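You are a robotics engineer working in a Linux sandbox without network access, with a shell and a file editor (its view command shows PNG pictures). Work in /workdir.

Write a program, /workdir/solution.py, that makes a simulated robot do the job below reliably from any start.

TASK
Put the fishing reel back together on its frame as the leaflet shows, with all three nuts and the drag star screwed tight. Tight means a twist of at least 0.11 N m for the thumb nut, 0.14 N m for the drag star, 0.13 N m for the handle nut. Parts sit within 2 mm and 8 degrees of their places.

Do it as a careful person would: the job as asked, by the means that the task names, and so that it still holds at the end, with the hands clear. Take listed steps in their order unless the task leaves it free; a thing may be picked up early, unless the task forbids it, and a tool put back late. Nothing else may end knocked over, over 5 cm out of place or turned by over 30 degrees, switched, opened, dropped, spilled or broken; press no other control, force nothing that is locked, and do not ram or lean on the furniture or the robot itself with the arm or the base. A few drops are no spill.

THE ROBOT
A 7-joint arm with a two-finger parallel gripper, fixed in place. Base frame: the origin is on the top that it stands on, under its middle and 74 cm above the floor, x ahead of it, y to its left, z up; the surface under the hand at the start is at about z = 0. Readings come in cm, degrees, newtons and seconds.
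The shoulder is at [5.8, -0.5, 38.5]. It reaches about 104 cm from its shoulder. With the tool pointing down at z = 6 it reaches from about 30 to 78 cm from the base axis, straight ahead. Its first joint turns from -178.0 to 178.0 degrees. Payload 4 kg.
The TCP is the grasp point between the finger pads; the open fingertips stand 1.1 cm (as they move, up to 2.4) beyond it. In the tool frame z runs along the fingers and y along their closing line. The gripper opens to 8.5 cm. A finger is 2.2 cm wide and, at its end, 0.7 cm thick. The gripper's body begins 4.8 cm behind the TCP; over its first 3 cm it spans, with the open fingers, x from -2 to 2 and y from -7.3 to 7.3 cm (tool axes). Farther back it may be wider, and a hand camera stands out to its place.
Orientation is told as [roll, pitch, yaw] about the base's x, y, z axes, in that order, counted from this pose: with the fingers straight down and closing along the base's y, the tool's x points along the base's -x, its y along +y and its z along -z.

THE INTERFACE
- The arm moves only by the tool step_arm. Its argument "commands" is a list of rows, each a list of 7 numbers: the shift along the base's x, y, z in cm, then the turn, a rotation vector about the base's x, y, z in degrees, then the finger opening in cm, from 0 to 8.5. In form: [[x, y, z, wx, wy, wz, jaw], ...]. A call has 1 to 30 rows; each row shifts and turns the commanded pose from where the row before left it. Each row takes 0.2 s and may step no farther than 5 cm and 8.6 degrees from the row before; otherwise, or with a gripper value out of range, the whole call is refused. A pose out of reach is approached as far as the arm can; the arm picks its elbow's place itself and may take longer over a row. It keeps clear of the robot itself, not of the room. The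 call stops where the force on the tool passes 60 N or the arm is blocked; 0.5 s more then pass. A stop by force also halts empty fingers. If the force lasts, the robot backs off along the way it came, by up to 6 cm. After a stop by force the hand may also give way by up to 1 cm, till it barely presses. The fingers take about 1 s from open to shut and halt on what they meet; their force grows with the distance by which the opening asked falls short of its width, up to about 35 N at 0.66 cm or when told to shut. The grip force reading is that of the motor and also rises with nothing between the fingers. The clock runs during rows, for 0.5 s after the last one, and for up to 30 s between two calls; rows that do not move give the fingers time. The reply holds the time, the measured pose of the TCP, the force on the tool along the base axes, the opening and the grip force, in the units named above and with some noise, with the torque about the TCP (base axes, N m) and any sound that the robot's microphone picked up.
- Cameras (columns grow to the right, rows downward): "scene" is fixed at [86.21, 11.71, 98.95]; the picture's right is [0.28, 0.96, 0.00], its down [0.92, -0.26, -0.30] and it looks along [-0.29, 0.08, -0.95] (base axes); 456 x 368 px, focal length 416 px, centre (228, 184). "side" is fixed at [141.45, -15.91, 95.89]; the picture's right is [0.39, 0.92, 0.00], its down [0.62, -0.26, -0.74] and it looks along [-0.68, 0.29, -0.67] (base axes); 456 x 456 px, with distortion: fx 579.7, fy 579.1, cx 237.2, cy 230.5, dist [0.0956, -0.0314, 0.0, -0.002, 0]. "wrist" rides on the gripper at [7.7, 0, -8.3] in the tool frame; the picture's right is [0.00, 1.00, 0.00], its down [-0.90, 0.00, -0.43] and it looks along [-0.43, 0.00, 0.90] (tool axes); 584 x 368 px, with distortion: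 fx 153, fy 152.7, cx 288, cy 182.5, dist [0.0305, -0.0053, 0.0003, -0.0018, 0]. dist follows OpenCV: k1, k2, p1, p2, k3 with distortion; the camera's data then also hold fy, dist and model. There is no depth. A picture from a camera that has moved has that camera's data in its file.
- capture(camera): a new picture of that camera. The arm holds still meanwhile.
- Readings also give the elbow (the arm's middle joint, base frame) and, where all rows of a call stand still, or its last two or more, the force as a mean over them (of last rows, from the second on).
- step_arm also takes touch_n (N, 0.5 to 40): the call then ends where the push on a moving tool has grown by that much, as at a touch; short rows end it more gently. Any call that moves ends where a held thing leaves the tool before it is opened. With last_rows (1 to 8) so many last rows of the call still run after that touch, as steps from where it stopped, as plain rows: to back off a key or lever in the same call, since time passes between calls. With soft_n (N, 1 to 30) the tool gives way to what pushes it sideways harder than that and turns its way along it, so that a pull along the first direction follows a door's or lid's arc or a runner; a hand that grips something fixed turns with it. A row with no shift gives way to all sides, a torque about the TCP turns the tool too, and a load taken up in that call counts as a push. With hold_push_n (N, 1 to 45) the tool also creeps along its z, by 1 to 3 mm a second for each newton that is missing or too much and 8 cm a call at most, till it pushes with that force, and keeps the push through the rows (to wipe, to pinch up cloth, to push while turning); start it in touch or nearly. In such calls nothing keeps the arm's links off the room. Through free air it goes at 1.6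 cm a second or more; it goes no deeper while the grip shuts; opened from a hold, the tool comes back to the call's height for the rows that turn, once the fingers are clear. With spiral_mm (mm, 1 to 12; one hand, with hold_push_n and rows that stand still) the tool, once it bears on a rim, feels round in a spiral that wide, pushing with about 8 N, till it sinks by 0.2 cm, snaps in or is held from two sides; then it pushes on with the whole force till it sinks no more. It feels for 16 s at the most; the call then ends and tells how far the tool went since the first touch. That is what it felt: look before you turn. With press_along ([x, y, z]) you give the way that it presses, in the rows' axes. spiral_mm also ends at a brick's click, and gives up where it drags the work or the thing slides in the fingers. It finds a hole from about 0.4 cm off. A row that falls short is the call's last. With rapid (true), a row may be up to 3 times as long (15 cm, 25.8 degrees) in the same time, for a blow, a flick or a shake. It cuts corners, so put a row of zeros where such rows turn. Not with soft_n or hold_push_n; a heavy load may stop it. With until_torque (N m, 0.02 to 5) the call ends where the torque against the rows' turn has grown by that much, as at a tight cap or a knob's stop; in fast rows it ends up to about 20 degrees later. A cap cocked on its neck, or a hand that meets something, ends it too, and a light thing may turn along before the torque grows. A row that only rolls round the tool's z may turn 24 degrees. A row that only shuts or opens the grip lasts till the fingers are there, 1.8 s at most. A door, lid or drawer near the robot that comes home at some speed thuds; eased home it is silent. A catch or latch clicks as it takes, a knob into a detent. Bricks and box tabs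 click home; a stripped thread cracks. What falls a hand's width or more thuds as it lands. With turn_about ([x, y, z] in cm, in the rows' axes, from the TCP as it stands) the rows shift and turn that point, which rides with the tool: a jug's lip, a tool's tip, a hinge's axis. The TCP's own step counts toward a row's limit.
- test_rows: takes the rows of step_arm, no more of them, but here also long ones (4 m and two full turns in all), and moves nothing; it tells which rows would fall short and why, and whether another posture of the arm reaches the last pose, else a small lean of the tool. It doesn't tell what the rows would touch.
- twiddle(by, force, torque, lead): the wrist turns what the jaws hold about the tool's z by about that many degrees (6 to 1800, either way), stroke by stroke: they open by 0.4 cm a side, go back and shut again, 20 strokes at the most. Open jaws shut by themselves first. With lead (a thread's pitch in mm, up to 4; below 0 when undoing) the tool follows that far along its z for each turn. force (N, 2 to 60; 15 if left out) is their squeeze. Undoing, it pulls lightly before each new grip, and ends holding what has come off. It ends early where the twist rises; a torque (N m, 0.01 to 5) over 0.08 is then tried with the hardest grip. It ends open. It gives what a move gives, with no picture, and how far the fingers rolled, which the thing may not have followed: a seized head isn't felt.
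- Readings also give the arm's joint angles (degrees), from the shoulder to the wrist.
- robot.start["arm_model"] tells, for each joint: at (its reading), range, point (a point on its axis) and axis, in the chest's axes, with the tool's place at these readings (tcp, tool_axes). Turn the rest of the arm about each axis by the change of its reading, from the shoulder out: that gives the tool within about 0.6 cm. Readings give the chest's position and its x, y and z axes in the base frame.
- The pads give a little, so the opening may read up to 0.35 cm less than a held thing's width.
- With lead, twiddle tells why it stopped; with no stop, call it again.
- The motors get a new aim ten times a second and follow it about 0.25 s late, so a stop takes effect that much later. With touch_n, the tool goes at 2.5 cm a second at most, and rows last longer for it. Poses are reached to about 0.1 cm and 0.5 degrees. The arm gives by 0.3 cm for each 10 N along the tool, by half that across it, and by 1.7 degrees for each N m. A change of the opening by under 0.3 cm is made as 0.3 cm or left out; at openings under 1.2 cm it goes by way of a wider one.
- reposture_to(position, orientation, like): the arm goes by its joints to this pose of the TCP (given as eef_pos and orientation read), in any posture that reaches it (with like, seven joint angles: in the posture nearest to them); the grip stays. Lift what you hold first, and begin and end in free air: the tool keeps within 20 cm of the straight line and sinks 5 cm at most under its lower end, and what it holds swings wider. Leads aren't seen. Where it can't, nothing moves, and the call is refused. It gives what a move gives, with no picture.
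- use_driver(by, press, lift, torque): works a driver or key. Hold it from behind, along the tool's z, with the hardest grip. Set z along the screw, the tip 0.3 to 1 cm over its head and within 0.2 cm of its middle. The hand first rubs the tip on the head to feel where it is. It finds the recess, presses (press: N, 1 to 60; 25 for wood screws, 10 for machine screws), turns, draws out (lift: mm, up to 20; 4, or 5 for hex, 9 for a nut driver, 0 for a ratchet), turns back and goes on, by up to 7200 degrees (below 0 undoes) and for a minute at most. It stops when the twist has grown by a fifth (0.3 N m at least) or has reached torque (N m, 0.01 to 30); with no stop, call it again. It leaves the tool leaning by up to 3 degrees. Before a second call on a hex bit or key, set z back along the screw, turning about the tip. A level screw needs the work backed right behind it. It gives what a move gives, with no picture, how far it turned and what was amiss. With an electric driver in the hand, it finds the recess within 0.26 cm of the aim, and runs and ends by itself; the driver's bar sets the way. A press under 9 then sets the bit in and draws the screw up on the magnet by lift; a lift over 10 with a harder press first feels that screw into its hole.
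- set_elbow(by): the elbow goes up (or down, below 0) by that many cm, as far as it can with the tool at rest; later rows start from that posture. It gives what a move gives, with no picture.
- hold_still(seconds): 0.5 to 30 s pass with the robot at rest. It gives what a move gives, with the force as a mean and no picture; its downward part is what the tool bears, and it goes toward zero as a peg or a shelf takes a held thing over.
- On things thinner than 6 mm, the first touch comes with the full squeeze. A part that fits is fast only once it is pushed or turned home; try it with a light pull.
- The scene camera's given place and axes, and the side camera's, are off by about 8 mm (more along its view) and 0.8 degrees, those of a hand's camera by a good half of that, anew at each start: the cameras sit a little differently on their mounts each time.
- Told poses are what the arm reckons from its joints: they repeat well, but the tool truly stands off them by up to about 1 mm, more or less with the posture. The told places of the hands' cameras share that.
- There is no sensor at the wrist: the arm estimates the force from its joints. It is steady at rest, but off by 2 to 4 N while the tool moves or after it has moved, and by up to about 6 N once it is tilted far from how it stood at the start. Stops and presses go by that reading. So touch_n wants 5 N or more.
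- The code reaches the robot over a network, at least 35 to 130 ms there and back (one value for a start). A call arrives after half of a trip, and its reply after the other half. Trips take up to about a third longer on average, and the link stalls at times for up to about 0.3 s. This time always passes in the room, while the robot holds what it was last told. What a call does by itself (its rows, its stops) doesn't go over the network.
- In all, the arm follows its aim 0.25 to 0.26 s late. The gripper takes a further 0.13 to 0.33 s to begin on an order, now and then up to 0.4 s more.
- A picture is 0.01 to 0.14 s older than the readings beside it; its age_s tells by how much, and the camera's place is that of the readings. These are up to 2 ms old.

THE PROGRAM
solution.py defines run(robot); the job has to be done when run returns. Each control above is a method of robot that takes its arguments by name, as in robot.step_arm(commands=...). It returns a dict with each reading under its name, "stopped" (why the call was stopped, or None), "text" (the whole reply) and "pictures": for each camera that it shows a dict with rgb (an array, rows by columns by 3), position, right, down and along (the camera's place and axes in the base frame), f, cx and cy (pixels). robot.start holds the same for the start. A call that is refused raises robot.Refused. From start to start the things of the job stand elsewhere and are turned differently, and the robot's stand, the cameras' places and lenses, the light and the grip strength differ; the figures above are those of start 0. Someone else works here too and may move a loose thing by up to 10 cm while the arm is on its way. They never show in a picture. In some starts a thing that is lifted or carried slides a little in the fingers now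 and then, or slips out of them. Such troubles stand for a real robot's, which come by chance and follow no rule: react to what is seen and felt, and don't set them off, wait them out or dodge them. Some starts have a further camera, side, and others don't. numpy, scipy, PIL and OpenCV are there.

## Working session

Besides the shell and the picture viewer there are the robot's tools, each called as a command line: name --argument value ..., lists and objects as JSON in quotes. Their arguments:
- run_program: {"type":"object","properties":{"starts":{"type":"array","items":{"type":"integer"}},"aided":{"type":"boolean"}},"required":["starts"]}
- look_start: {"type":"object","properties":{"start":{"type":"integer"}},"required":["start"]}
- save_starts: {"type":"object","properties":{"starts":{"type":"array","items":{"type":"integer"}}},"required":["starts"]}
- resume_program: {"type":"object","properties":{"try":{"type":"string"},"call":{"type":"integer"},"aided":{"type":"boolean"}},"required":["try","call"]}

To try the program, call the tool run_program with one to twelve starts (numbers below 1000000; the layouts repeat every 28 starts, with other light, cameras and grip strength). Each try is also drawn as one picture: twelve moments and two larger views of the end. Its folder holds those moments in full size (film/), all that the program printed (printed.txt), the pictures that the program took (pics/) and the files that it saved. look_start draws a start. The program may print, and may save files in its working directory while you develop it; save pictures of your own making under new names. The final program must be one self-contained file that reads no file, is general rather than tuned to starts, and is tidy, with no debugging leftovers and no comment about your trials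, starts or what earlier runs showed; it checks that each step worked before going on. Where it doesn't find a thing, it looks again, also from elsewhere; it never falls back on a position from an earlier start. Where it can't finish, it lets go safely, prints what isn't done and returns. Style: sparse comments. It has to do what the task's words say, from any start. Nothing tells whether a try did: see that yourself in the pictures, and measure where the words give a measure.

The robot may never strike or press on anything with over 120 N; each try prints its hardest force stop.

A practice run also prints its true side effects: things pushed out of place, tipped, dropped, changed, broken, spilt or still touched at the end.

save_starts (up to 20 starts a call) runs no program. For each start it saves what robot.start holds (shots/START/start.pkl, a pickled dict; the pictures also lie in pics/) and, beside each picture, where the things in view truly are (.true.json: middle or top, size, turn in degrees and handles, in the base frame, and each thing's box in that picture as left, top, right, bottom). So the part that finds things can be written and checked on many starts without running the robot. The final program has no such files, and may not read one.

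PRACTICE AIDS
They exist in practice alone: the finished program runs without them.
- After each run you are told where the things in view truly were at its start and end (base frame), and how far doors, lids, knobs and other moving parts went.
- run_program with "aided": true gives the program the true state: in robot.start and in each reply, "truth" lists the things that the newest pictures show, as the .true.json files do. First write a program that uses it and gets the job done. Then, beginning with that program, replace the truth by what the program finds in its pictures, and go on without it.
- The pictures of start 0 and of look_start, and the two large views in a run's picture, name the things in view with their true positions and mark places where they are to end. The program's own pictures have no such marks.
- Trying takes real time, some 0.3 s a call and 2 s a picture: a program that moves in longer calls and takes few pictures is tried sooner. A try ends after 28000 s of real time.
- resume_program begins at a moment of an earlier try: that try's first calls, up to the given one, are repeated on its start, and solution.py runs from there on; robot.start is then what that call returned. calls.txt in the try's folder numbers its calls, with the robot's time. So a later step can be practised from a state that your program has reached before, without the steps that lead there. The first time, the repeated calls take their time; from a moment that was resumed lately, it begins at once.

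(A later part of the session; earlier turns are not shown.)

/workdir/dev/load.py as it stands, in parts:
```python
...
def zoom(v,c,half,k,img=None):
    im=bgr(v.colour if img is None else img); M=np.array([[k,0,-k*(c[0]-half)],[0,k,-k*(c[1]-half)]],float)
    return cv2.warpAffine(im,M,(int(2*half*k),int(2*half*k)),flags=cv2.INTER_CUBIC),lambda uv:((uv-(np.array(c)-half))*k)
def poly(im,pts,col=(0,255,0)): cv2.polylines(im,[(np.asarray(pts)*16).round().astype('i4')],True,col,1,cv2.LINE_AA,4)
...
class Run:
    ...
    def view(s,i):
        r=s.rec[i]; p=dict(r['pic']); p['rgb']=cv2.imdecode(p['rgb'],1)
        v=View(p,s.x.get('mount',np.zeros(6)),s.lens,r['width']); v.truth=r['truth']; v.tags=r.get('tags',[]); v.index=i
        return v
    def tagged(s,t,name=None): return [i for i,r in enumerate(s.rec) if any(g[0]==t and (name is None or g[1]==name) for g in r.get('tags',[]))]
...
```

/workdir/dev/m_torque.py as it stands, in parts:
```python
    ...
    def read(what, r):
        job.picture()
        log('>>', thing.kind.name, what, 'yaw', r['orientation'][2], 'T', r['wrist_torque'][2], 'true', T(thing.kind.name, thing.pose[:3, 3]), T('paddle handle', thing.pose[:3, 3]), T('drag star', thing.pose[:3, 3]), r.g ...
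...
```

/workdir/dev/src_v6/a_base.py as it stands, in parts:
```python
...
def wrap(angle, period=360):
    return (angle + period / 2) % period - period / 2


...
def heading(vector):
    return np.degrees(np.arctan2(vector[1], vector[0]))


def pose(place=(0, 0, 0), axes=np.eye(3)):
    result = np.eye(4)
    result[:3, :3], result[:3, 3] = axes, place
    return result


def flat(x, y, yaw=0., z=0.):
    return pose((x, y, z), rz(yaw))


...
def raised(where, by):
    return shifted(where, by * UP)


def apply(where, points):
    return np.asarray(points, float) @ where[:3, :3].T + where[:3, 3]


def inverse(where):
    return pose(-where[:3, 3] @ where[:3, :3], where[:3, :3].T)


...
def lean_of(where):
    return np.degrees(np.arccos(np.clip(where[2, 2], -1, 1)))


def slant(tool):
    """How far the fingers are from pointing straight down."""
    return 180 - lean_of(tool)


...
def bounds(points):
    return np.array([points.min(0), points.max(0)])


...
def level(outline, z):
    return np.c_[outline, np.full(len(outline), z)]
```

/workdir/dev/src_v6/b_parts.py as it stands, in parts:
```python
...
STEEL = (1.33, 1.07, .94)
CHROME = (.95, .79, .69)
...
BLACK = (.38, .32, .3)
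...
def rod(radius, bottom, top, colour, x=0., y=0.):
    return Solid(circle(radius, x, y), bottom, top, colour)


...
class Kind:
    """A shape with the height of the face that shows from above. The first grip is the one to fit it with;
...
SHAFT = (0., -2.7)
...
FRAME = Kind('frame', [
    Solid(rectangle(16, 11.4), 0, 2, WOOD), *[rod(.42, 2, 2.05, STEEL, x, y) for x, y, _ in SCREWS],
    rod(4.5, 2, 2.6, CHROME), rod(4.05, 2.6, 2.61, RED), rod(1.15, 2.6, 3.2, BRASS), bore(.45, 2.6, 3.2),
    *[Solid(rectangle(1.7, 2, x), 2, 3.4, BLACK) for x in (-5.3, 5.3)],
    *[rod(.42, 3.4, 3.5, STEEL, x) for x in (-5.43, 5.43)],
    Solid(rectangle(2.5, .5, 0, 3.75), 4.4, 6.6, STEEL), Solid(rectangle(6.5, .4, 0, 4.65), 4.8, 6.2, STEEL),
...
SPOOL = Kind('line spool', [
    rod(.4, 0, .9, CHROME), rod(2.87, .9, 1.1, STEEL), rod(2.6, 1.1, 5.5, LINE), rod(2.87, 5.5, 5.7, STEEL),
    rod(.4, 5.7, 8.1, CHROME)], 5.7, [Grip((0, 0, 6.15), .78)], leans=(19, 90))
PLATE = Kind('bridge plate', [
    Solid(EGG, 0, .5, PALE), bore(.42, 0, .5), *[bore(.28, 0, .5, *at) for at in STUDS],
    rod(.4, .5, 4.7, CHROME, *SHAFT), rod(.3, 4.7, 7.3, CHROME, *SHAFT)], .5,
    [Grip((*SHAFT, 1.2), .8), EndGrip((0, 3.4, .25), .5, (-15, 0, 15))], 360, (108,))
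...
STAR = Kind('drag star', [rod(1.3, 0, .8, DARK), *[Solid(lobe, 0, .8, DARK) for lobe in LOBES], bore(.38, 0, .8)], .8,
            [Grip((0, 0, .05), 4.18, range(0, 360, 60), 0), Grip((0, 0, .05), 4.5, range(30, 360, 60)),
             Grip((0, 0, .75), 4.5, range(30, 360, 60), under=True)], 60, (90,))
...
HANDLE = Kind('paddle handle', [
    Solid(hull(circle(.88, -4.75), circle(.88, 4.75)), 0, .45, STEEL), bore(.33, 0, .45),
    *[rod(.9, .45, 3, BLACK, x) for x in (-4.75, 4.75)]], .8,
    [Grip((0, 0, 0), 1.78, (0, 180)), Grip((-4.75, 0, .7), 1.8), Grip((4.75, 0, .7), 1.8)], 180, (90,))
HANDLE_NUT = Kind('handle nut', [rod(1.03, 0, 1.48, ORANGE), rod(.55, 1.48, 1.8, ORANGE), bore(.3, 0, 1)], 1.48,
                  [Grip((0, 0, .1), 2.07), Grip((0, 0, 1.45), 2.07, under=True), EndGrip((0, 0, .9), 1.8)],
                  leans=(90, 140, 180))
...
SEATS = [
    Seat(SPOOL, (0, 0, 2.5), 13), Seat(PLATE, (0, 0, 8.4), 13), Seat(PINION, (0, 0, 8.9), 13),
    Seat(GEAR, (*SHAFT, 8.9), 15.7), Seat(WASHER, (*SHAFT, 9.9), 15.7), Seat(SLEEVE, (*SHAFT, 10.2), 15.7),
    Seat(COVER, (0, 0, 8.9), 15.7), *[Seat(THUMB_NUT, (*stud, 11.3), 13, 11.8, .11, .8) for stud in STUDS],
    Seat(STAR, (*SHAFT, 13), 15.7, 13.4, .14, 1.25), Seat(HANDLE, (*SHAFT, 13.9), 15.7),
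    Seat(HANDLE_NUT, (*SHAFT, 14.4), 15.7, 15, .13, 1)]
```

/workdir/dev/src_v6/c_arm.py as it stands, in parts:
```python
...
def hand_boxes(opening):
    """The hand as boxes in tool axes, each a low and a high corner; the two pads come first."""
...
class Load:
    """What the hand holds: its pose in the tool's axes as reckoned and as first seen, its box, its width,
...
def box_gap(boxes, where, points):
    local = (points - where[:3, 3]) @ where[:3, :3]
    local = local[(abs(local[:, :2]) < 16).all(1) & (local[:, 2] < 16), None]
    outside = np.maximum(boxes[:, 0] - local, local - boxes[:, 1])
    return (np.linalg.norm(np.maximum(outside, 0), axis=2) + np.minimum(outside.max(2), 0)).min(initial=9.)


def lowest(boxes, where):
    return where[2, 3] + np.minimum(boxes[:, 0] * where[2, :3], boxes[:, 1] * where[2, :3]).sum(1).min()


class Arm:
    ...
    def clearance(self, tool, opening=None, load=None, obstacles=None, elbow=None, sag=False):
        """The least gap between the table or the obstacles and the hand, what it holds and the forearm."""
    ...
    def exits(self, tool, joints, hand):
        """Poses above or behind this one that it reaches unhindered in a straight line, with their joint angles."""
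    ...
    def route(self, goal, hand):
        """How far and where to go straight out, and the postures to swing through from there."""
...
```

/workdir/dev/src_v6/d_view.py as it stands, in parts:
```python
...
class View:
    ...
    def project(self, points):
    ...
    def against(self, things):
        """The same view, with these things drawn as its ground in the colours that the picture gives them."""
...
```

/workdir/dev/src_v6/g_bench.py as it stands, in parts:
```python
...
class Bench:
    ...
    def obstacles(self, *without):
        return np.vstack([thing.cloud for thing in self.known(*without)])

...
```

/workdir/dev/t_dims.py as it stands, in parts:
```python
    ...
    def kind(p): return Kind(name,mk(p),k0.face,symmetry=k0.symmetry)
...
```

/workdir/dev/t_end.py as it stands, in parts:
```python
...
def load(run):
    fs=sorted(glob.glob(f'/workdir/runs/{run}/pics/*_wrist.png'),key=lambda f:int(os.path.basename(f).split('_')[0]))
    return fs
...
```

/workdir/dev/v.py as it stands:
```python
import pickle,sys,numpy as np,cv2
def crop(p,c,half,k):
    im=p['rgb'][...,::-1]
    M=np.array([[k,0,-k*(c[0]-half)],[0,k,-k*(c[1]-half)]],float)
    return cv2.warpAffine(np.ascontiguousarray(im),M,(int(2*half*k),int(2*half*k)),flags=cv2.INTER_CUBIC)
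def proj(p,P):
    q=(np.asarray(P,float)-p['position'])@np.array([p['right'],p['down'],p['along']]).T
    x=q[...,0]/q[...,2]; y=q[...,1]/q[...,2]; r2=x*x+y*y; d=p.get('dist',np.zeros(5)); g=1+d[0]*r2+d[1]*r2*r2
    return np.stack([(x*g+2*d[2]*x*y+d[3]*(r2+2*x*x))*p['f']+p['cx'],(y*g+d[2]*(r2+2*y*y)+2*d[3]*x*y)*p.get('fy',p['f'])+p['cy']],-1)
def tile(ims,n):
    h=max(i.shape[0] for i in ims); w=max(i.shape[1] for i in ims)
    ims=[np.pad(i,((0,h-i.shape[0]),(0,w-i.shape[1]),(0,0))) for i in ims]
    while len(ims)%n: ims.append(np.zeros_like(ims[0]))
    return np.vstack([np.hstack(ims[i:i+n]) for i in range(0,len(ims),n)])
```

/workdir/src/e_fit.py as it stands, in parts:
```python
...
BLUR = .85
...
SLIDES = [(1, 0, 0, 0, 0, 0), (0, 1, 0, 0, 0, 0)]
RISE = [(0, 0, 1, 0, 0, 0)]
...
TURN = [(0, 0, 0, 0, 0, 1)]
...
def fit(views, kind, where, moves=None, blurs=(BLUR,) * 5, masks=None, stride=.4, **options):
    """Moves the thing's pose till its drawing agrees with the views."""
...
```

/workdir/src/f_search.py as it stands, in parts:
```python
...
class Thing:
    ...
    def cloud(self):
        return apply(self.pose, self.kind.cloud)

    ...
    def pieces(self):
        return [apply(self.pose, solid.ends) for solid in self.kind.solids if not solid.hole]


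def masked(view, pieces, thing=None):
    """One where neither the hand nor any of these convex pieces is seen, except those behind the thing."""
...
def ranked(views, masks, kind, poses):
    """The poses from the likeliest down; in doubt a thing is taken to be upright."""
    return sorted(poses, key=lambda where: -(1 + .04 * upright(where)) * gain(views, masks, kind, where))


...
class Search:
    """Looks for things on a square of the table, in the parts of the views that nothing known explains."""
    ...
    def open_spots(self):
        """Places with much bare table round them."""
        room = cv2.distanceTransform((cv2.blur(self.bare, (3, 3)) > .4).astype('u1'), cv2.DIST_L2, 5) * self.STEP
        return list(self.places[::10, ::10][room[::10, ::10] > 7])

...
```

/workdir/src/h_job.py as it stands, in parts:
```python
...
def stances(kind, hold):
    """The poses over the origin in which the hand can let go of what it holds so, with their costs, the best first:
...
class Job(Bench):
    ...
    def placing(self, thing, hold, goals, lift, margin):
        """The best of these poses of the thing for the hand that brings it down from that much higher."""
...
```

run_program --starts '[203,204,206,207,196,199]' --aided true

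```text
start 203: the program ran to its end; ended at 1758 s after 601 calls; force stops 0; side effects: none; picture: runs/029_start203/film.png
truly, at the start (base frame, cm): line spool middle [29.1, 28.0, 4.1], turned -128.0 degrees; bridge plate middle [33.4, 46.5, 3.7], turned -147.0 degrees; pinion middle [38.5, 15.8, 0.7], turned 26.0 degrees; main gear middle [15.6, 50.6, 0.5], turned 110.0 degrees; drag washer middle [11.1, 29.4, 1.7], turned 2.0 degrees; drag sleeve middle [17.4, 29.6, 1.4], turned -27.0 degrees; side cover middle [77.6, 37.1, 1.9], turned 144.0 degrees; paddle handle middle [77.9, 16.6, 1.6], turned -99.0 degrees; thumb nut middle [30.3, 35.4, 0.8], turned -34.0 degrees; thumb nut middle [50.5, 9.9, 0.8], turned 106.0 degrees; drag star middle [61.0, 38.6, 0.5], turned 108.0 degrees; handle nut middle [47.0, 50.7, 0.9], turned 134.0 degrees
truly, at the end (base frame, cm): line spool middle [40.0, 34.0, 6.6], turned -158.0 degrees; bridge plate middle [40.1, 33.6, 12.1], turned 0.0 degrees; pinion middle [40.1, 34.0, 9.6], turned 90.0 degrees; main gear middle [40.1, 31.3, 9.4], turned 170.0 degrees; drag washer middle [40.1, 31.3, 10.1], turned -27.0 degrees; drag sleeve middle [40.0, 31.3, 11.6], turned -52.0 degrees; side cover middle [40.1, 33.6, 10.7], turned 1.0 degrees; paddle handle middle [40.1, 31.3, 15.5], turned 0.0 degrees; thumb nut middle [43.5, 34.6, 12.0], turned -46.0 degrees; thumb nut middle [36.4, 34.6, 12.0], turned 61.0 degrees; drag star middle [40.1, 31.3, 13.5], turned 120.0 degrees; handle nut middle [40.1, 31.3, 15.3], turned -126.0 degrees; spool block middle [21.0, 42.0, 0.7], turned 0.0 degrees; washer peg middle [11.1, 29.4, 1.1], turned 2.0 degrees; leaflet middle [33.0, 66.4, 13.3], turned -3.0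 degrees
Trying again, as the main gear slid in the fingers.
The handle nut slipped out of the fingers; looking for it.
The handle nut slipped out of the fingers; looking for it.
The reel is assembled, with its nuts and the drag star tight.

start 204: the program ran to its end; ended at 1870 s after 678 calls; force stops 0; side effects: none; picture: runs/029_start204/film.png
truly, at the start (base frame, cm): line spool middle [12.5, 53.7, 4.1], turned 79.0 degrees; bridge plate middle [17.6, 24.7, 3.7], turned 101.0 degrees; pinion middle [29.3, 40.1, 0.7], turned 46.0 degrees; main gear middle [31.6, 23.8, 0.5], turned -155.0 degrees; drag washer middle [12.1, 36.8, 1.7], turned 30.0 degrees; drag sleeve middle [85.2, 24.7, 1.4], turned -59.0 degrees; side cover middle [58.0, 39.2, 1.9], turned 134.0 degrees; paddle handle middle [50.6, 15.8, 1.6], turned 49.0 degrees; thumb nut middle [52.8, 24.0, 0.8], turned -12.0 degrees; thumb nut middle [56.5, 29.9, 0.8], turned 0.0 degrees; drag star middle [81.1, 51.5, 0.5], turned -37.0 degrees; handle nut middle [63.7, 22.0, 0.9], turned 126.0 degrees; spool block middle [21.0, 42.0, 0.7], turned 0.0 degrees; washer peg middle [12.1, 36.8, 1.1], turned 30.0 degrees
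truly, at the end (base frame, cm): line spool middle [40.0, 33.9, 6.6], turned 4.0 degrees; bridge plate middle [40.1, 33.6, 12.1], turned 0.0 degrees; main gear middle [40.1, 31.3, 9.4], turned -126.0 degrees; drag washer middle [40.1, 31.4, 10.1], turned 25.0 degrees; drag sleeve middle [40.1, 31.3, 11.6], turned -93.0 degrees; side cover middle [40.0, 33.6, 10.7], turned -1.0 degrees; paddle handle middle [40.1, 31.2, 15.5], turned 0.0 degrees; thumb nut middle [43.5, 34.6, 12.0], turned -33.0 degrees; thumb nut middle [36.4, 34.6, 12.0], turned -61.0 degrees; drag star middle [40.1, 31.3, 13.5], turned -30.0 degrees; handle nut middle [40.1, 31.3, 15.3], turned 115.0 degrees; spool block middle [21.0, 42.0, 0.7], turned 0.0 degrees; washer peg middle [12.1, 36.8, 1.1], turned 30.0 degrees; leaflet middle [51.5, 63.6, 13.3], turned 7.0 degrees
Trying again, as the bridge plate slid in the fingers.
The drag sleeve slipped out of the fingers; looking for it.
Trying again, as the side cover slid in the fingers.
Trying again, as the handle nut has moved.
The reel is assembled, with its nuts and the drag star tight.

start 206: the program ran to its end; ended at 1604 s after 535 calls; force stops 0; side effects: none; picture: runs/029_start206/film.png
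truly, at the start (base frame, cm): line spool middle [61.5, -9.0, 4.1], turned -152.0 degrees; bridge plate middle [16.8, -22.3, 3.7], turned -128.0 degrees; pinion middle [44.8, -20.1, 0.7], turned -19.0 degrees; main gear middle [52.3, -13.5, 0.5], turned 49.0 degrees; drag washer middle [40.2, -30.3, 1.7], turned 68.0 degrees; drag sleeve middle [39.1, -2.5, 1.4], turned 1.0 degrees; side cover middle [61.4, 9.4, 1.9], turned -49.0 degrees; paddle handle middle [67.6, 20.9, 1.6], turned 84.0 degrees; thumb nut middle [58.2, 24.4, 0.8], turned 32.0 degrees; thumb nut middle [74.8, 33.3, 0.8], turned 124.0 degrees; drag star middle [77.6, 0.4, 0.5], turned -61.0 degrees; handle nut middle [41.5, -12.0, 0.9], turned 91.0 degrees; leaflet middle [34.6, 24.8, 13.3], turned 53.0 degrees; spool block middle [31.1, -8.5, 0.7], turned 45.0 degrees
truly, at the end (base frame, cm): line spool middle [50.2, -0.6, 6.6], turned -61.0 degrees; bridge plate middle [50.5, -1.0, 12.1], turned 46.0 degrees; pinion middle [50.2, -0.7, 9.6], turned -5.0 degrees; main gear middle [52.2, -2.6, 9.4], turned 30.0 degrees; drag washer middle [52.2, -2.6, 10.1], turned 93.0 degrees; drag sleeve middle [52.2, -2.6, 11.6], turned 7.0 degrees; side cover middle [50.4, -1.0, 10.7], turned 45.0 degrees; paddle handle middle [52.2, -2.5, 15.5], turned 45.0 degrees; thumb nut middle [52.3, 2.2, 12.0], turned 10.0 degrees; thumb nut middle [47.3, -2.8, 12.0], turned 71.0 degrees; drag star middle [52.2, -2.6, 13.5], turned -60.0 degrees; handle nut middle [52.2, -2.6, 15.3], turned 69.0 degrees; leaflet middle [34.6, 24.8, 13.3], turned 53.0 degrees; spool block middle [31.1, -8.5, 0.7], turned 45.0 degrees
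Trying again, as the line spool slid in the fingers.
Trying again, as the side cover slid in the fingers.
The reel is assembled, with its nuts and the drag star tight.

start 207: the program ran to its end; ended at 1687 s after 576 calls; force stops 0; side effects: none; picture: runs/029_start207/film.png
truly, at the start (base frame, cm): line spool middle [29.0, 12.6, 4.1], turned -3.0 degrees; bridge plate middle [19.4, 38.9, 3.7], turned -57.0 degrees; pinion middle [74.9, 33.8, 0.7], turned -44.0 degrees; main gear middle [49.7, 18.6, 0.5], turned -2.0 degrees; drag washer middle [30.9, 25.0, 1.7], turned -9.0 degrees; drag sleeve middle [67.2, 8.1, 1.4], turned 99.0 degrees; side cover middle [62.9, 42.5, 1.9], turned -43.0 degrees; paddle handle middle [94.7, 22.4, 1.6], turned -150.0 degrees; thumb nut middle [58.1, 21.3, 0.8], turned -41.0 degrees; thumb nut middle [64.6, 25.1, 0.8], turned -165.0 degrees; drag star middle [92.9, 41.1, 0.5], turned 104.0 degrees; handle nut middle [48.2, 37.6, 0.9], turned -123.0 degrees
truly, at the end (base frame, cm): line spool middle [55.0, 29.0, 6.6], turned -3.0 degrees; bridge plate middle [55.0, 28.6, 12.1], turned -1.0 degrees; pinion middle [54.9, 29.0, 9.6], turned 15.0 degrees; main gear middle [55.0, 26.3, 9.4], turned 72.0 degrees; drag washer middle [54.9, 26.3, 10.1], turned -15.0 degrees; drag sleeve middle [54.9, 26.3, 11.6], turned 127.0 degrees; side cover middle [55.0, 28.6, 10.7], turned -1.0 degrees; paddle handle middle [55.0, 26.4, 15.5], turned 179.0 degrees; thumb nut middle [58.6, 29.6, 12.0], turned -8.0 degrees; thumb nut middle [51.5, 29.6, 12.0], turned 139.0 degrees; drag star middle [54.9, 26.3, 13.5], turned -135.0 degrees; handle nut middle [54.9, 26.3, 15.3], turned 176.0 degrees;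 washer peg middle [30.9, 25.0, 1.1], turned -9.0 degrees; spool block middle [36.0, 37.0, 0.7], turned 0.0 degrees; leaflet middle [50.7, 62.5, 13.3], turned -3.0 degrees
Trying again, as the drag sleeve has moved.
The reel is assembled, with its nuts and the drag star tight.

start 196: the program ran to its end; ended at 1670 s after 611 calls; force stops 0; side effects: none; picture: runs/029_start196/film.png
truly, at the start (base frame, cm): line spool middle [50.5, 41.7, 4.1], turned 149.0 degrees; bridge plate middle [42.1, -0.6, 3.7], turned -93.0 degrees; pinion middle [22.5, 18.6, 0.7], turned 43.0 degrees; main gear middle [36.6, 13.0, 0.5], turned -36.0 degrees; drag washer middle [28.8, 21.4, 1.7], turned 37.0 degrees; drag sleeve middle [51.5, 15.1, 1.4], turned -96.0 degrees; side cover middle [68.2, 30.7, 1.9], turned -14.0 degrees; paddle handle middle [87.2, 33.7, 1.6], turned -126.0 degrees; thumb nut middle [77.4, 40.8, 0.8], turned 115.0 degrees; thumb nut middle [59.1, 33.3, 0.8], turned -134.0 degrees; drag star middle [78.7, 20.9, 0.5], turned -134.0 degrees; handle nut middle [58.0, 14.3, 0.9], turned -89.0 degrees; spool block middle [31.0, 37.0, 0.7], turned 0.0 degrees; washer peg middle [28.8, 21.4, 1.1], turned 37.0 degrees; leaflet middle [58.8, 62.1, 13.3], turned 0.0 degrees
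truly, at the end (base frame, cm): line spool middle [50.0, 29.0, 6.6], turned 119.0 degrees; bridge plate middle [50.1, 28.6, 12.1], turned 0.0 degrees; pinion middle [50.0, 29.0, 9.6], turned -91.0 degrees; main gear middle [50.1, 26.3, 9.4], turned 24.0 degrees; drag washer middle [50.1, 26.2, 10.1], turned 60.0 degrees; drag sleeve middle [50.1, 26.3, 11.6], turned -95.0 degrees; side cover middle [50.0, 28.6, 10.7], turned 0.0 degrees; paddle handle middle [50.1, 26.3, 15.5], turned 179.0 degrees; thumb nut middle [53.6, 29.6, 12.0], turned 76.0 degrees; thumb nut middle [46.5, 29.6, 12.0], turned 172.0 degrees; drag star middle [50.1, 26.3, 13.5], turned -119.0 degrees; handle nut middle [50.1, 26.3, 15.3], turned -114.0 degrees; washer peg middle [28.8, 21.4, 1.1], turned 37.0 degrees; spool block middle [31.0, 37.0, 0.7], turned 0.0 degrees
Trying again, as the grip missed the drag sleeve.
The reel is assembled, with its nuts and the drag star tight.

start 199: the program ran to its end; ended at 1594 s after 556 calls; force stops 0; side effects: none; picture: runs/029_start199/film.png
truly, at the start (base frame, cm): line spool middle [46.2, 44.8, 4.1], turned -29.0 degrees; bridge plate middle [84.4, 20.5, 3.7], turned -100.0 degrees; pinion middle [27.0, 23.1, 0.7], turned -65.0 degrees; main gear middle [62.3, 55.2, 0.5], turned 37.0 degrees; drag washer middle [78.2, 50.0, 1.7], turned 163.0 degrees; drag sleeve middle [35.5, 47.9, 1.4], turned -134.0 degrees; side cover middle [0.4, 35.8, 1.9], turned -155.0 degrees; paddle handle middle [25.2, 60.8, 1.6], turned -73.0 degrees; thumb nut middle [32.8, 32.7, 0.8], turned 166.0 degrees; thumb nut middle [34.2, 55.7, 0.8], turned -78.0 degrees; drag star middle [28.0, 45.4, 0.5], turned -156.0 degrees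; handle nut middle [54.5, 36.0, 0.9], turned -84.0 degrees
truly, at the end (base frame, cm): line spool middle [44.9, 36.1, 6.6], turned -33.0 degrees; bridge plate middle [45.0, 36.4, 12.1], turned 180.0 degrees; pinion middle [45.0, 36.1, 9.6], turned -50.0 degrees; main gear middle [45.0, 38.8, 9.4], turned 88.0 degrees; drag washer middle [45.0, 38.8, 10.1], turned 91.0 degrees; drag sleeve middle [44.9, 38.7, 11.6], turned -136.0 degrees; side cover middle [44.9, 36.4, 10.7], turned -179.0 degrees; paddle handle middle [44.9, 38.8, 15.5], turned -179.0 degrees; thumb nut middle [48.5, 35.4, 12.0], turned 60.0 degrees; thumb nut middle [41.4, 35.4, 12.0], turned -143.0 degrees; drag star middle [45.0, 38.7, 13.5], turned -179.0 degrees; handle nut middle [56.7, 36.7, 0.9], turned -118.0 degrees; spool block middle [64.0, 28.0, 0.7], turned -180.0 degrees; washer peg middle [78.2, 50.0, 1.1], turned 163.0 degrees; leaflet middle [44.5, 4.2, 13.3], turned -179.0 degrees
The line spool slipped out of the fingers; looking for it.
Trying again, as the bridge plate did not go on.
Trying again, as the side cover slid in the fingers.
Trying again, as the side cover slid in the fingers.
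The handle nut slipped out of the fingers; looking for it.
Stopped: there is no free spot on the table for the handle nut. Not done: handle nut.
```

```bash
cd /workdir; cat dev/show.sh; grep -v '   \. ' runs/029_start199/log.txt | tail -32 | cut -c1-260; tail -42 runs/029_start199/log.txt | grep '   \. ' | cut -c1-250
```

```text
#!/bin/bash
# show.sh RUN NAME NTH [LINES]
awk -v n="$3" -v pat="] DROP $2" 'index($0,pat){c++; if(c==n)f=1} f{print} f&&/\] RESULT/{exit}' /workdir/runs/$1/log.txt | grep -v "   \. " | sed -E 's/ r[0-9]+\]/]/; s/^\[[0-9]+s /[/; s/(thumb|drag|main|paddle|side|bridge|line) //g; s/ +/ /g' | cut -c1-130 | head -${4:-14}
[1427s #503 p102 r2811] slide paddle handle 0.296 0.277 0.0
[1431s #505 p102 r2822] foot paddle handle 0.01
[1441s #514 p105 r2840] >> probe 10 [('bridge plate', [45.0, 36.4, 12.1], 180.0), ('drag sleeve', [44.9, 38.7, 11.6], -136.0), ('side cover', [44.9, 36.4, 10.7], -179.0), ('paddle handle', [44.9, 38.8, 15.5], -179.0), ('drag star', [45.0, 38.7, 13.5], -179.0),
[1441s #514 p105 r2840] DONE paddle handle
[1453s #518 p106 r2854] confirm handle nut [54.45 36.12  0.  ] moved 0.085 up 1.0 score 0.438 1 
[1453s #518 p106 r2862] grasp handle nut direct True tilt 16.0 16.0 opening 3.17 of 16 r 60.438
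[1471s #521 p107 r2883] confirm handle nut [54.44 36.12  0.  ] moved 0.005 up 1.0 score 0.461 2 
[1478s #528 p108 r2891] gripped handle nut 2.09 0.15
[1483s #530 p108 r2899] SLIP handle nut [55.35 36.09 10.  ]
[1483s #530 p108 r2899] SEEK handle nut [55.35 36.09  0.  ] 27
[1503s #537 p111 r2929] found handle nut [56.68 36.86  1.8 ] 5.444 -1.0
[1517s #542 p113 r2946] stray handle nut [57.48 36.06  1.5 ] 0.187
[1517s #542 p113 r2946] stray handle nut [55.08 36.86  1.1 ] 0.148
[1517s #542 p113 r2956] fallen handle nut [57.48 36.06  1.5 ] (array([56.66, 36.83,  0.6 ]), 180, 1144) (array([56.65, 36.83,  0.55]), 180, 1129) (array([56.65, 36.83,  1.47]), 3, 1125) 0
[1517s #542 p113 r2956] confirm handle nut [56.66 36.83  1.8 ] moved 0.002 up -1.0 score 0.364 2 
[1517s #542 p113 r2977] grasp handle nut direct False tilt 180.0 0.0 opening 3.17 of 511 r 62.641
[1552s #546 p114 r3010] confirm handle nut [56.69 36.86  1.8 ] moved 0.036 up -1.0 score 0.462 2 
[1560s #553 p115 r3020] gripped handle nut 2.04 0.114
[1561s #554 p115 r3067] Traceback (most recent call last):
  File "solution.py", line 1861, in real_run
    job.complete(thing, seat)
    ~~~~~~~~~~~~^^^^^^^^^^^^^
  File "solution.py", line 1922, in complete
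    _complete(job, thing, seat)
    ~~~~~~~~~^^^^^^^^^^^^^^^^^^
  File "solution.py", line 1793, in complete
    self.set_down(thing)
    ~~~~~~~~~~~~~^^^^^^^
  File "solution.py", line 1664, in set_down
    raise Impasse(f'there is no free spot on the table for the {thing.kind.name}')
<run_path>.Impasse: there is no free spot on the table for the handle nut

[1484s #531 p108 r2902]    . step 2  p [55.31, 36.04, 15.98] o [0.1, -16.0, 180.0] F [0.0, -0.1, -1.0] w 0.0 g 33.0 q [32, 66, 0, 43, -9, 85, -30] 
[1491s #532 p108 r2910]    . repo 0  p [55.74, 35.57, 18.68] o [-0.1, 0.0, -53.8] F [0.7, 0.1, -1.6] w 0.0 g 34.2 q [34, 52, -2, 65, 2, 63, 90] 
[1497s #534 p109 r2918]    . repo 0  p [54.79, 35.68, 18.75] o [-0.2, 0.0, -143.6] F [-0.3, 1.4, -1.0] w 0.0 g 33.9 q [36, 51, 0, 67, 0, 61, 1] 
[1503s #536 p110 r2925]    . repo 0  p [54.88, 36.67, 18.75] o [-0.1, -0.1, 126.1] F [0.6, 0.7, -1.5] w 0.0 g 33.3 q [37, 52, 2, 66, -2, 62, -90] 
[1515s #538 p111 r2941]    . repo 0  p [53.52, 29.82, 14.13] o [0.1, -0.1, -114.1] F [-0.3, 2.1, -0.4] w 0.0 g 33.6 q [32, 50, 0, 81, 0, 49, 34] 
[1515s #539 p111 r2942]    . step 1  p [53.61, 29.88, 11.26] o [0.2, 0.0, -114.1] F [0.4, 1.4, -1.7] w 0.0 g 34.0 q [32, 53, 0, 81, 1, 46, 33] 
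[1517s #541 p112 r2945]    . repo 0  p [61.81, 26.12, 11.15] o [0.0, -0.1, -114.1] F [0.7, 0.3, -0.8] w 0.0 g 33.3 q [24, 59, -1, 66, 1, 55, 40] 
[1549s #543 p113 r3005]    . step 1  p [61.79, 26.15, 11.18] o [0.1, 0.0, -114.1] F [0.1, 0.4, -1.0] w 3.21 g 0.1 q [24, 59, -1, 67, 1, 55, 40] ['mean force: [0.13, 0.21, -1.07]']
[1551s #544 p113 r3008]    . repo 0  p [56.61, 36.83, 16.27] o [0.1, 0.1, -135.5] F [0.4, -0.5, -1.3] w 3.21 g 0.1 q [36, 56, 0, 62, 0, 62, 9] 
[1552s #545 p113 r3009]    . step 3  p [56.66, 36.83, 7.23] o [0.0, 0.0, -135.5] F [-0.3, 0.7, -0.6] w 3.21 g 0.0 q [36, 64, 0, 64, 0, 53, 9] 
[1554s #547 p114 r3012]    . step 2  p [56.68, 36.8, 6.75] o [0.1, 0.1, -123.3] F [0.3, 1.7, -0.3] w 3.21 g 0.0 q [35, 64, -3, 64, 3, 52, 19] 
[1554s #548 p114 r3013]    . step 1  p [56.65, 36.89, 6.84] o [0.1, 0.1, -122.9] F [0.5, 0.8, -0.7] w 3.21 g 0.2 q [35, 64, -3, 64, 3, 52, 19] 
[1555s #549 p114 r3014]    . step 1  p [56.69, 36.89, 6.73] o [-0.3, -0.2, -123.4] F [1.0, 0.7, -0.4] w 3.21 g 0.2 q [35, 64, -3, 63, 3, 53, 19] 
[1556s #550 p114 r3015]    . step 1  p [56.75, 36.88, 6.81] o [0.1, 0.2, -122.9] F [0.0, 0.7, -0.7] w 3.21 g 0.0 q [35, 64, -3, 64, 3, 52, 19] 
[1558s #551 p114 r3017]    . step 4 {'touch_n': 8.0} p [56.76, 36.87, 2.81] o [0.1, 0.1, -122.9] F [0.1, -0.2, 0.6] w 3.21 g 0.0 q [35, 68, -3, 63, 3, 49, 19] 
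[1560s #552 p114 r3020]    . step 1  p [56.73, 36.84, 2.8] o [0.1, 0.1, -122.9] F [-0.2, -0.1, 1.3] w 2.04 g 42.0 q [35, 68, -3, 63, 3, 49, 19] ['mean force: [-0.35, -0.19, 0.95]']
[1561s #554 p115 r3022]    . step 2  p [56.77, 36.84, 4.05] o [0.1, 0.1, -122.9] F [-0.6, 0.1, -1.0] w 2.04 g 42.0 q [35, 67, -3, 63, 3, 50, 19] 
[1592s #555 p115 r3241]    . step 1  p [56.77, 36.84, 4.02] o [0.1, 0.1, -122.9] F [-0.6, 0.2, -0.9] w 3.0 g 0.0 q [35, 67, -3, 63, 3, 50, 19] ['mean force: [-0.8, 0.02, -0.97]']
[1594s #556 p115 r3244]    . step 5  p [56.73, 36.81, 13.95] o [0.0, 0.0, -122.9] F [1.1, 1.0, -0.7] w 3.0 g 0.0 q [34, 58, -3, 63, 3, 59, 19] 
```

```bash
cd /workdir; export OMP_NUM_THREADS=1; cat > dev/t_off.py <<'EOF'
exec(open('/workdir/dev/load.py').read())
def log(*a): pass
TIP=Kind('tip',[rod(.3,-1.5,0,CHROME)],0.)
for run in sys.argv[1:]:
    R=Run(run); fr=R.x['frame']; print(run,fr[:2,3].round(2),round(heading(fr[:3,0]),1))
    for what in ('1','5','6','7','8','9','10','snug','11'):
        idx=R.tagged('probe',what)
        if not idx: continue
        vs=[R.view(i) for i in idx]; k=11 if what=='snug' else int(what)
        things=[Thing(FRAME,fr)]+[Thing(s.kind,fr@pose(s.place)) for s in SEATS[:k+1]]
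        out=[]
        for j in {1:[1],5:[1,5],6:[5,6],7:[5,6,7],8:[5,6,7,8],9:[6,7,8,9],10:[7,8,10],11:[7,8,10,11]}[k]:
            t=things[j+1]; kind=t.kind
            if j==5 and k>5: kind=Kind('s',[rod(.65,2.3+8.9-10.2,2.8,STEEL),rod(.3,2.8,5.5,CHROME)],0.)
            below=[o for o in things if o is not t and (o.cloud[:,2].max()<t.cloud[:,2].max() or o.kind is FRAME) or j==1 and o.kind is SPOOL]
            above=[p for o in things if o is not t and o not in below for p in o.pieces]
            if j in (1,6): above=[p for o in things[j+2:] for p in o.pieces]; below=things[:j+1]
            if j==10: above=[p for o in things[j+2:] for p in o.pieces]; below=things[:j+1]
            if j==11: above=[p for p in things[11].pieces[1:]]; below=things[:j+1]
            if j==5 and k>5: above=[]; below=[o for o in things if o is not t and o.kind is not PLATE]
            bs=[v.against(below) for v in vs]; ms=[masked(v,above) for v in vs]
            g=t.pose
            if j==9: g=ranked(bs,ms,STAR,[fit(bs,STAR,g@flat(0,0,a),TURN,masks=ms) for a in range(0,60,15)])[0]
            w=fit(bs,kind,g,SLIDES+RISE+TURN*bool(kind.symmetry),(1.5,1.2,1)+(BLUR,)*6,ms)
            l=inverse(fr)@w
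            at=(*SHAFT,0) if j==1 else (0,0,0)
            d=apply(l,at)[:2]-apply(pose(SEATS[j].place),at)[:2]
            out.append(f"{SEATS[j].kind.name.split()[-1]} {d.round(2)}"+(f" {wrap(heading(l[:3,0]),180):.1f}" if j in(1,6,10) else ''))
        print('  ',what,len(vs),*out,flush=True)
EOF
python dev/t_off.py 029_start{203,204,206,207,196,199}
```

```text
029_start203 [40.07 33.99] 0.1
   1 3 plate [-0.03 -0.1 ] -0.0
   5 3 plate [ 0.01 -0.02] -0.2 sleeve [ 0.72 -0.73]
   6 3 sleeve [ 0.07 -0.09] cover [ 0.04 -0.04] 1.4
   7 3 sleeve [ 0.05 -0.08] cover [ 0.03 -0.05] 0.9 nut [ 0.02 -0.07]
   8 3 sleeve [ 0.06 -0.08] cover [ 0.03 -0.04] 1.1 nut [-0.03 -0.02] nut [ 0.   -0.03]
   9 3 cover [ 0.04 -0.05] 2.1 nut [-0.   -0.05] nut [ 0.02 -0.04] star [ 0.07 -0.04]
   10 3 nut [-0.01 -0.04] nut [-0.02 -0.02] handle [ 0.08 -0.04] 0.2
   snug 3 nut [ 0.   -0.07] nut [-0.   -0.03] handle [ 0.1  -0.06] 0.3 nut [ 0.05 -0.07]
   11 3 nut [-0.01 -0.03] nut [ 0.01 -0.03] handle [ 0.1  -0.05] -0.1 nut [ 0.07 -0.07]
029_start204 [40.05 33.96] 0.0
   1 3 plate [ 0.05 -0.06] -0.1
   5 3 plate [-0.03 -0.03] -0.8 sleeve [ 0.71 -0.89]
   6 3 sleeve [ 0.06 -0.01] cover [-0.06 -0.04] -0.9
   7 3 sleeve [ 0.08 -0.02] cover [-0.06 -0.05] -1.6 nut [ 0.01 -0.04]
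   8 3 sleeve [ 0.08 -0.03] cover [-0.06 -0.05] -0.5 nut [-0.04  0.01] nut [-0.01 -0.04]
   9 3 cover [-0.08 -0.03] -1.1 nut [-0.06  0.  ] nut [-0.02 -0.04] star [ 0.04 -0.01]
   10 3 nut [-0.03  0.01] nut [-0.03 -0.02] handle [ 0.04 -0.09] 0.0
   snug 3 nut [-0.03 -0.02] nut [-0.03 -0.05] handle [ 0.04 -0.11] 0.1 nut [ 0.06 -0.03]
   11 3 nut [-0.08  0.06] nut [-0.05 -0.01] handle [ 0.03 -0.07] -0.5 nut [ 0.05 -0.  ]
029_start206 [50.27 -0.55] 45.2
   1 3 plate [-0.06 -0.08] -0.7
   5 3 plate [0.08 0.03] 0.6 sleeve [0.43 0.38]
   6 3 sleeve [ 0.03 -0.05] cover [-0.11 -0.03] 0.9
   7 3 sleeve [ 0.01 -0.05] cover [-0.1  -0.03] 0.9 nut [ 0.01 -0.02]
   8 3 sleeve [-0.02 -0.02] cover [-0.12 -0.01] 1.0 nut [-0.01  0.02] nut [-0.05  0.05]
   9 3 cover [-0.09  0.03] -0.1 nut [-0.03  0.05] nut [0.01 0.05] star [0.03 0.02]
   10 3 nut [ 0.04 -0.  ] nut [-0.01  0.05] handle [0.08 0.07] 0.8
   snug 3 nut [ 0.01 -0.01] nut [-0.01  0.06] handle [0.07 0.06] 0.8 nut [ 0.03 -0.06]
   11 3 nut [ 0.04 -0.01] nut [-0.    0.06] handle [0.07 0.07] 0.3 nut [ 0.03 -0.04]
029_start207 [54.88 28.98] -0.1
   1 3 plate [ 0.01 -0.06] -0.1
   5 3 plate [-0.04  0.04] 0.2 sleeve [ 0.03 -0.19]
   6 3 sleeve [-0.03 -0.01] cover [-0.01 -0.  ] -1.1
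   7 3 sleeve [-0.06 -0.01] cover [0.02 0.02] -0.3 nut [ 0.04 -0.02]
   8 3 sleeve [-0.07 -0.01] cover [0.   0.01] -0.7 nut [ 0.04 -0.04] nut [ 0.01 -0.03]
   9 3 cover [ 0.02 -0.  ] -1.7 nut [ 0.07 -0.06] nut [ 0.03 -0.05] star [-0.06 -0.01]
   10 3 nut [0.02 0.01] nut [-0.03 -0.04] handle [-0.03  0.08] 0.1
   snug 3 nut [ 0.   -0.03] nut [-0.02 -0.02] handle [-0.05  0.07] 0.2 nut [-0.06 -0.  ]
   11 3 nut [ 0.02 -0.02] nut [-0.02 -0.04] handle [-0.05  0.08] -0.6 nut [-0.05 -0.  ]
029_start196 [49.94 29.  ] 0.2
   1 3 plate [-0.04 -0.05] 0.1
   5 3 plate [ 0.04 -0.01] 0.2 sleeve [0.08 0.08]
   6 3 sleeve [ 0.07 -0.04] cover [-0.08 -0.01] 1.4
   7 3 sleeve [ 0.07 -0.01] cover [-0.08 -0.  ] 0.4 nut [-0.03  0.04]
   8 3 sleeve [ 0.06 -0.02] cover [-0.09 -0.01] 0.9 nut [-0.08  0.06] nut [-0.01  0.02]
   9 3 cover [-0.1   0.04] -0.0 nut [-0.12  0.1 ] nut [-0.    0.03] star [0.07 0.05]
   10 3 nut [-0.05  0.01] nut [-0.07  0.04] handle [0.09 0.1 ] 0.0
   snug 3 nut [-0.06 -0.  ] nut [-0.07  0.05] handle [0.1 0.1] 0.0 nut [0.04 0.01]
   11 3 nut [-0.05 -0.02] nut [-0.07  0.05] handle [0.09 0.09] -0.5 nut [0.04 0.01]
029_start199 [44.97 36.15] -179.6
   1 3 plate [-0.02 -0.11] 0.7
   5 3 plate [-0.02 -0.05] 0.1 sleeve [-0.15  0.21]
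   6 3 sleeve [-0.03 -0.05] cover [ 0.02 -0.  ] 2.0
   7 3 sleeve [-0.06 -0.07] cover [-0. -0.] 1.7 nut [-0.08 -0.03]
   8 3 sleeve [-0.03 -0.06] cover [ 0.01 -0.02] 1.4 nut [-0.04 -0.06] nut [0.01 0.02]
   9 3 cover [0.01 0.01] 1.8 nut [-0.06 -0.04] nut [0.01 0.  ] star [-0.02 -0.01]
   10 3 nut [-0.11 -0.02] nut [ 0.02 -0.  ] handle [ 0.03 -0.09] 0.5
```

```bash
cd /workdir; export OMP_NUM_THREADS=1; cat > dev/t_hh.py <<'EOF'
exec(open('/workdir/dev/load.py').read())
def log(*a): pass
def variant(top,r=.9):
    return Kind('h',[HANDLE.solids[0],HANDLE.solids[1],*[rod(r,.45,top,BLACK,x) for x in (-4.75,4.75)]],.8,symmetry=180)
for run in sys.argv[1:]:
    R=Run(run); fr=R.x['frame']
    idx=R.tagged('hand','paddle handle'); i=idx[-1]; v=R.view(i); v0=R.view(idx[-2])
    reck=[g for g in v.tags if g[0]=='hand'][0][2]; reck0=[g for g in v0.tags if g[0]=='hand'][0][2]
    vs=[R.view(j) for j in R.tagged('probe','10')]
    w=fit(vs,HANDLE,fr@pose((*SHAFT,13.9)),SLIDES+RISE+TURN,(1.5,1.2,1)+(BLUR,)*6)
    out=[]
    for top in (3,2.85):
      for moves in (SLIDES+TURN,SLIDES+TURN+RISE):
        k=variant(top); things=[Thing(FRAME,fr)]+[Thing(s.kind,fr@pose(s.place)) for s in SEATS[:10]]
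        s=fit([v],k,reck,moves,(1.5,1.2,1)+(BLUR,)*6)
        out.append(((inverse(fr)@s)[:3,3]-(*SHAFT,16.9)).round(2))
    print(run,'slant',round(slant(v.tool)),'cam',(fr[:3,:3].T@(v.place-v.tool[:3,3])).round(0),'end',((inverse(fr)@w)[:3,3]-(*SHAFT,13.9)).round(2),'|',*out)
EOF
python dev/t_hh.py 029_start{203,204,206,207,196,199}; cat > dev/t_sd.py <<'EOF'
exec(open('/workdir/dev/load.py').read())
R=Run('029_start199')
class Rob:
    start=R.start
    class Refused(Exception): pass
job=Job(Rob()); job.mount,job.frame,job.leaflet=R.x['mount'],R.x['frame'],R.x['leaflet']
views=[R.view(i) for i in range(15)]
S=Search(views,job.frame[:2,3],66,job.pieces()); job.spots=S.open_spots(); print(len(job.spots))
for t,s in zip(job.things[:11],SEATS): t.pose,t.fitted=job.frame@pose(s.place),True
job.things[12].pose=flat(64,28); job.things[13].pose=flat(78.2,50)
nut=job.things[11]; v=R.view(115); where=[g for g in v.tags if g[0]=='hand'][0][2]
held=inverse(v.tool)@where; print(held); hold=inverse(held)
pickle.dump((job.spots,held,v.tool),open('dev/sd.pkl','wb'))
a=job.arm; a.aim=a.tool=raised(v.tool,1.2); a.joints=np.array([35, 67, -3, 63, 3, 50, 19.]); a.width=2.04; a.jaw=0
slack=max(0,apply(where,HANDLE_NUT.cloud)[:,2].max()-lowest(hand_boxes(2.04)[:2],v.tool)); print('slack',slack)
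a.load=Load(held,held,bounds(HANDLE_NUT.cloud),2.04,slack)
for c,rest in stances(HANDLE_NUT,hold)[:6]:
    tool=rest@hold
    goal=job.placing(nut,hold,[flat(50,55,yaw)@rest for yaw in range(0,360,15)],2+slack,.05)
    print(round(c,2),round(lean_of(rest)),round(slant(tool)),'low',lowest(hand_boxes(2.9)[2:],tool).round(2),lowest(hand_boxes(2.9)[:2],tool).round(2),goal is not None)
    if goal is not None:
        a.obstacles=job.obstacles()
        try: print(a.route(raised(goal,2+slack)@hold,dict(opening=2.04,load=a.load))[0])
        except Trouble as e:
            print(e,len(a.exits(a.aim,a.joints,dict(opening=2.04,load=a.load))),a.clearance(a.aim,2.04,a.load))
EOF
python dev/t_sd.py
```

```text
029_start203 slant 8 cam [-6. -0. 10.] end [ 0.08 -0.04 -0.06] | [ 0.05 -0.02 -0.01] [ 0.05 -0.    0.15] [ 0.06 -0.02 -0.01] [ 0.05 -0.01  0.14]
029_start204 slant 0 cam [8. 0. 8.] end [ 0.01 -0.09 -0.05] | [-0.3  -0.09 -0.03] [-0.59 -0.09 -0.56] [-0.38 -0.09 -0.03] [-0.55 -0.09 -0.35]
029_start206 slant 0 cam [ 8. -0.  8.] end [ 0.09  0.06 -0.18] | [-0.08  0.12 -0.04] [-0.42  0.15 -0.55] [-0.15  0.13 -0.04] [-0.44  0.15 -0.55]
029_start207 slant 0 cam [ 8. -0.  8.] end [-0.04  0.07 -0.15] | [-0.15  0.04 -0.07] [-0.33  0.04 -0.34] [-0.19  0.04 -0.07] [-0.3   0.04 -0.21]
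029_start196 slant 0 cam [ 8. -0.  9.] end [ 0.07  0.11 -0.1 ] | [-0.15  0.06 -0.  ] [-0.55  0.05 -0.66] [-0.26  0.05 -0.  ] [-0.66  0.05 -0.8 ]
029_start199 slant 0 cam [-8. -0.  8.] end [ 0.03 -0.08 -0.13] | [ 0.15  0.   -0.03] [0.13 0.   0.01] [ 0.16  0.   -0.03] [ 0.11 -0.    0.12]
517Traceback (most recent call last):
  File "/workdir/dev/t_sd.py", line 11, in <module>
    nut=job.things[11]; v=R.view(115); where=[g for g in v.tags if g[0]=='hand'][0][2]
                          ~~~~~~^^^^^
  File "<string>", line 26, in view
IndexError: list index out of range
```

```bash
cd /workdir; export OMP_NUM_THREADS=1; sed -i 's/R.view(115)/R.view(114)/' dev/t_sd.py; python dev/t_sd.py
```

```text
517
[[ 0.864 -0.504 -0.003 -0.056]
 [ 0.504  0.864 -0.001  0.022]
 [ 0.003 -0.001  1.     0.959]
 [ 0.     0.     0.     1.   ]]
slack 1.4757782482562007
5.51 120 60 low 0.49 0.02 True
no clear way for the arm 0 0.9487588262500797
5.91 128 52 low 1.75 0.03 True
no clear way for the arm 0 0.9487588262500797
12.24 135 45 low 0.57 -0.05 True
no clear way for the arm 0 0.9487588262500797
12.26 135 45 low 2.15 0.03 True
no clear way for the arm 0 0.9487588262500797
12.59 142 38 low 2.2 -0.03 True
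no clear way for the arm 0 0.9487588262500797
12.61 142 38 low 2.52 0.04 True
no clear way for the arm 0 0.9487588262500797
```

```bash
cd /workdir; export OMP_NUM_THREADS=1; cat >> dev/t_sd.py <<'EOF'
for z in range(0,14):
    t=raised(a.aim,z); print(z,round(a.clearance(t,2.04,a.load),2),round(a.clearance(t,2.04,a.load,sag=True),2),round(a.clearance(t,3.17),2),[round(box_gap(b[None],t,a.obstacles),1) for b in hand_boxes(2.04)])
EOF
python dev/t_sd.py | tail -14
```

```text
0 0.95 -0.28 0.95 [np.float64(4.0), np.float64(1.7), np.float64(4.3), np.float64(2.2), np.float64(0.9), np.float64(1.2), np.float64(2.9), np.float64(2.1)]
1 -0.05 -0.05 -0.05 [np.float64(4.0), np.float64(1.7), np.float64(5.2), np.float64(3.0), np.float64(-0.1), np.float64(1.2), np.float64(3.1), np.float64(2.1)]
2 -0.56 -0.56 -0.56 [np.float64(4.3), np.float64(2.3), np.float64(6.2), np.float64(3.0), np.float64(-0.6), np.float64(1.6), np.float64(3.1), np.float64(2.4)]
3 -0.56 -0.56 -0.56 [np.float64(4.7), np.float64(3.0), np.float64(7.1), np.float64(2.9), np.float64(-0.6), np.float64(1.7), np.float64(3.4), np.float64(3.0)]
4 -0.56 -0.56 -0.56 [np.float64(5.3), np.float64(3.9), np.float64(7.3), np.float64(2.2), np.float64(-0.6), np.float64(1.7), np.float64(3.9), np.float64(3.7)]
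5 -0.56 -0.56 -0.56 [np.float64(6.0), np.float64(4.7), np.float64(7.2), np.float64(1.9), np.float64(-0.6), np.float64(1.7), np.float64(3.9), np.float64(4.6)]
6 -0.56 -0.56 -0.56 [np.float64(6.8), np.float64(5.1), np.float64(7.2), np.float64(1.9), np.float64(-0.6), np.float64(1.9), np.float64(3.9), np.float64(5.5)]
7 -0.56 -0.56 -0.56 [np.float64(7.4), np.float64(4.7), np.float64(7.2), np.float64(1.9), np.float64(-0.6), np.float64(2.5), np.float64(4.1), np.float64(6.4)]
8 -0.15 -0.15 -0.15 [np.float64(7.2), np.float64(4.5), np.float64(7.2), np.float64(1.9), np.float64(-0.2), np.float64(3.3), np.float64(4.6), np.float64(7.4)]
9 0.85 0.85 0.85 [np.float64(7.2), np.float64(4.4), np.float64(7.2), np.float64(1.9), np.float64(0.8), np.float64(4.2), np.float64(5.2), np.float64(8.3)]
10 1.85 1.85 1.31 [np.float64(7.2), np.float64(4.4), np.float64(7.2), np.float64(1.9), np.float64(1.8), np.float64(5.1), np.float64(5.9), np.float64(9.0)]
11 1.87 1.87 1.31 [np.float64(7.2), np.float64(4.4), np.float64(7.2), np.float64(1.9), np.float64(2.8), np.float64(6.1), np.float64(6.7), np.float64(9.0)]
12 1.9 1.9 1.37 [np.float64(7.2), np.float64(4.4), np.float64(7.2), np.float64(1.9), np.float64(3.8), np.float64(7.1), np.float64(7.5), np.float64(9.0)]
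13 2.29 2.29 1.91 [np.float64(7.2), np.float64(4.4), np.float64(7.3), np.float64(2.3), np.float64(4.8), np.float64(8.0), np.float64(8.4), np.float64(9.0)]
```

```bash
cd /workdir; export OMP_NUM_THREADS=1; rm -f pics/m.png; grep -h 'gripped paddle\|slide paddle\|grasp paddle' runs/029_*/log.txt | cut -d']' -f2; cat > dev/t_hm.py <<'EOF'
exec(open('/workdir/dev/load.py').read())
def log(*a): pass
ims=[]
for run in ('029_start204','029_start206'):
    R=Run(run); fr=R.x['frame']
    vs=[R.view(j) for j in R.tagged('probe','10')]
    w=fit(vs,HANDLE,fr@pose((*SHAFT,13.9)),SLIDES+TURN,(1.5,1.2,1)+(BLUR,)*6)
    items=[(v,w) for v in vs[:2]]
    v=R.view(R.tagged('hand','paddle handle')[-2]); items.append((v,[g for g in v.tags if g[0]=='hand'][0][2]))
    for v,w in items:
        ks=[apply(w,(x,0,1.7)) for x in (-4.75,4.75)]; k=min(ks,key=lambda p:np.linalg.norm(p-v.place))
        for draw in (0,1):
            im,f=zoom(v,v.project(k),40,4)
            if draw:
                for so in HANDLE.solids:
                    for z in (so.top,so.bottom): poly(im,f(v.project(apply(w,level(so.outline,z)))))
            ims.append(np.clip(im*1.4,0,255).astype('u1'))
cv2.imwrite('pics/m.png',tile(ims,4))
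EOF
python dev/t_hm.py
```

```text
 grasp paddle handle direct False tilt 38.0 38.0 opening 2.88 of 12 r 87.887
 gripped paddle handle 1.76 0.104
 grasp paddle handle direct True tilt 0.0 0.0 opening 2.88 of 12 r 56.012
 gripped paddle handle 1.76 0.148
 slide paddle handle 0.126 -0.083 0.0
 grasp paddle handle direct True tilt 0.0 0.0 opening 2.88 of 12 r 63.849
 gripped paddle handle 1.76 0.101
 slide paddle handle 0.296 0.277 0.0
 grasp paddle handle direct True tilt 8.0 8.0 opening 2.88 of 12 r 73.792
 gripped paddle handle 1.77 0.264
 slide paddle handle 0.079 0.02 0.0
 grasp paddle handle direct True tilt 0.0 0.0 opening 2.88 of 12 r 47.309
 gripped paddle handle 1.76 0.211
 slide paddle handle 0.131 0.002 0.0
 grasp paddle handle direct True tilt 0.0 0.0 opening 2.88 of 12 r 65.067
 gripped paddle handle 1.77 0.135
 slide paddle handle 0.134 0.031 0.0
 grasp paddle handle direct False tilt 45.0 45.0 opening 2.88 of 17 r 91.338
 gripped paddle handle 1.77 0.179
 grasp paddle handle direct True tilt 0.0 0.0 opening 2.88 of 12 r 53.008
 gripped paddle handle 1.77 0.155
 slide paddle handle 0.183 0.16 0.0
```

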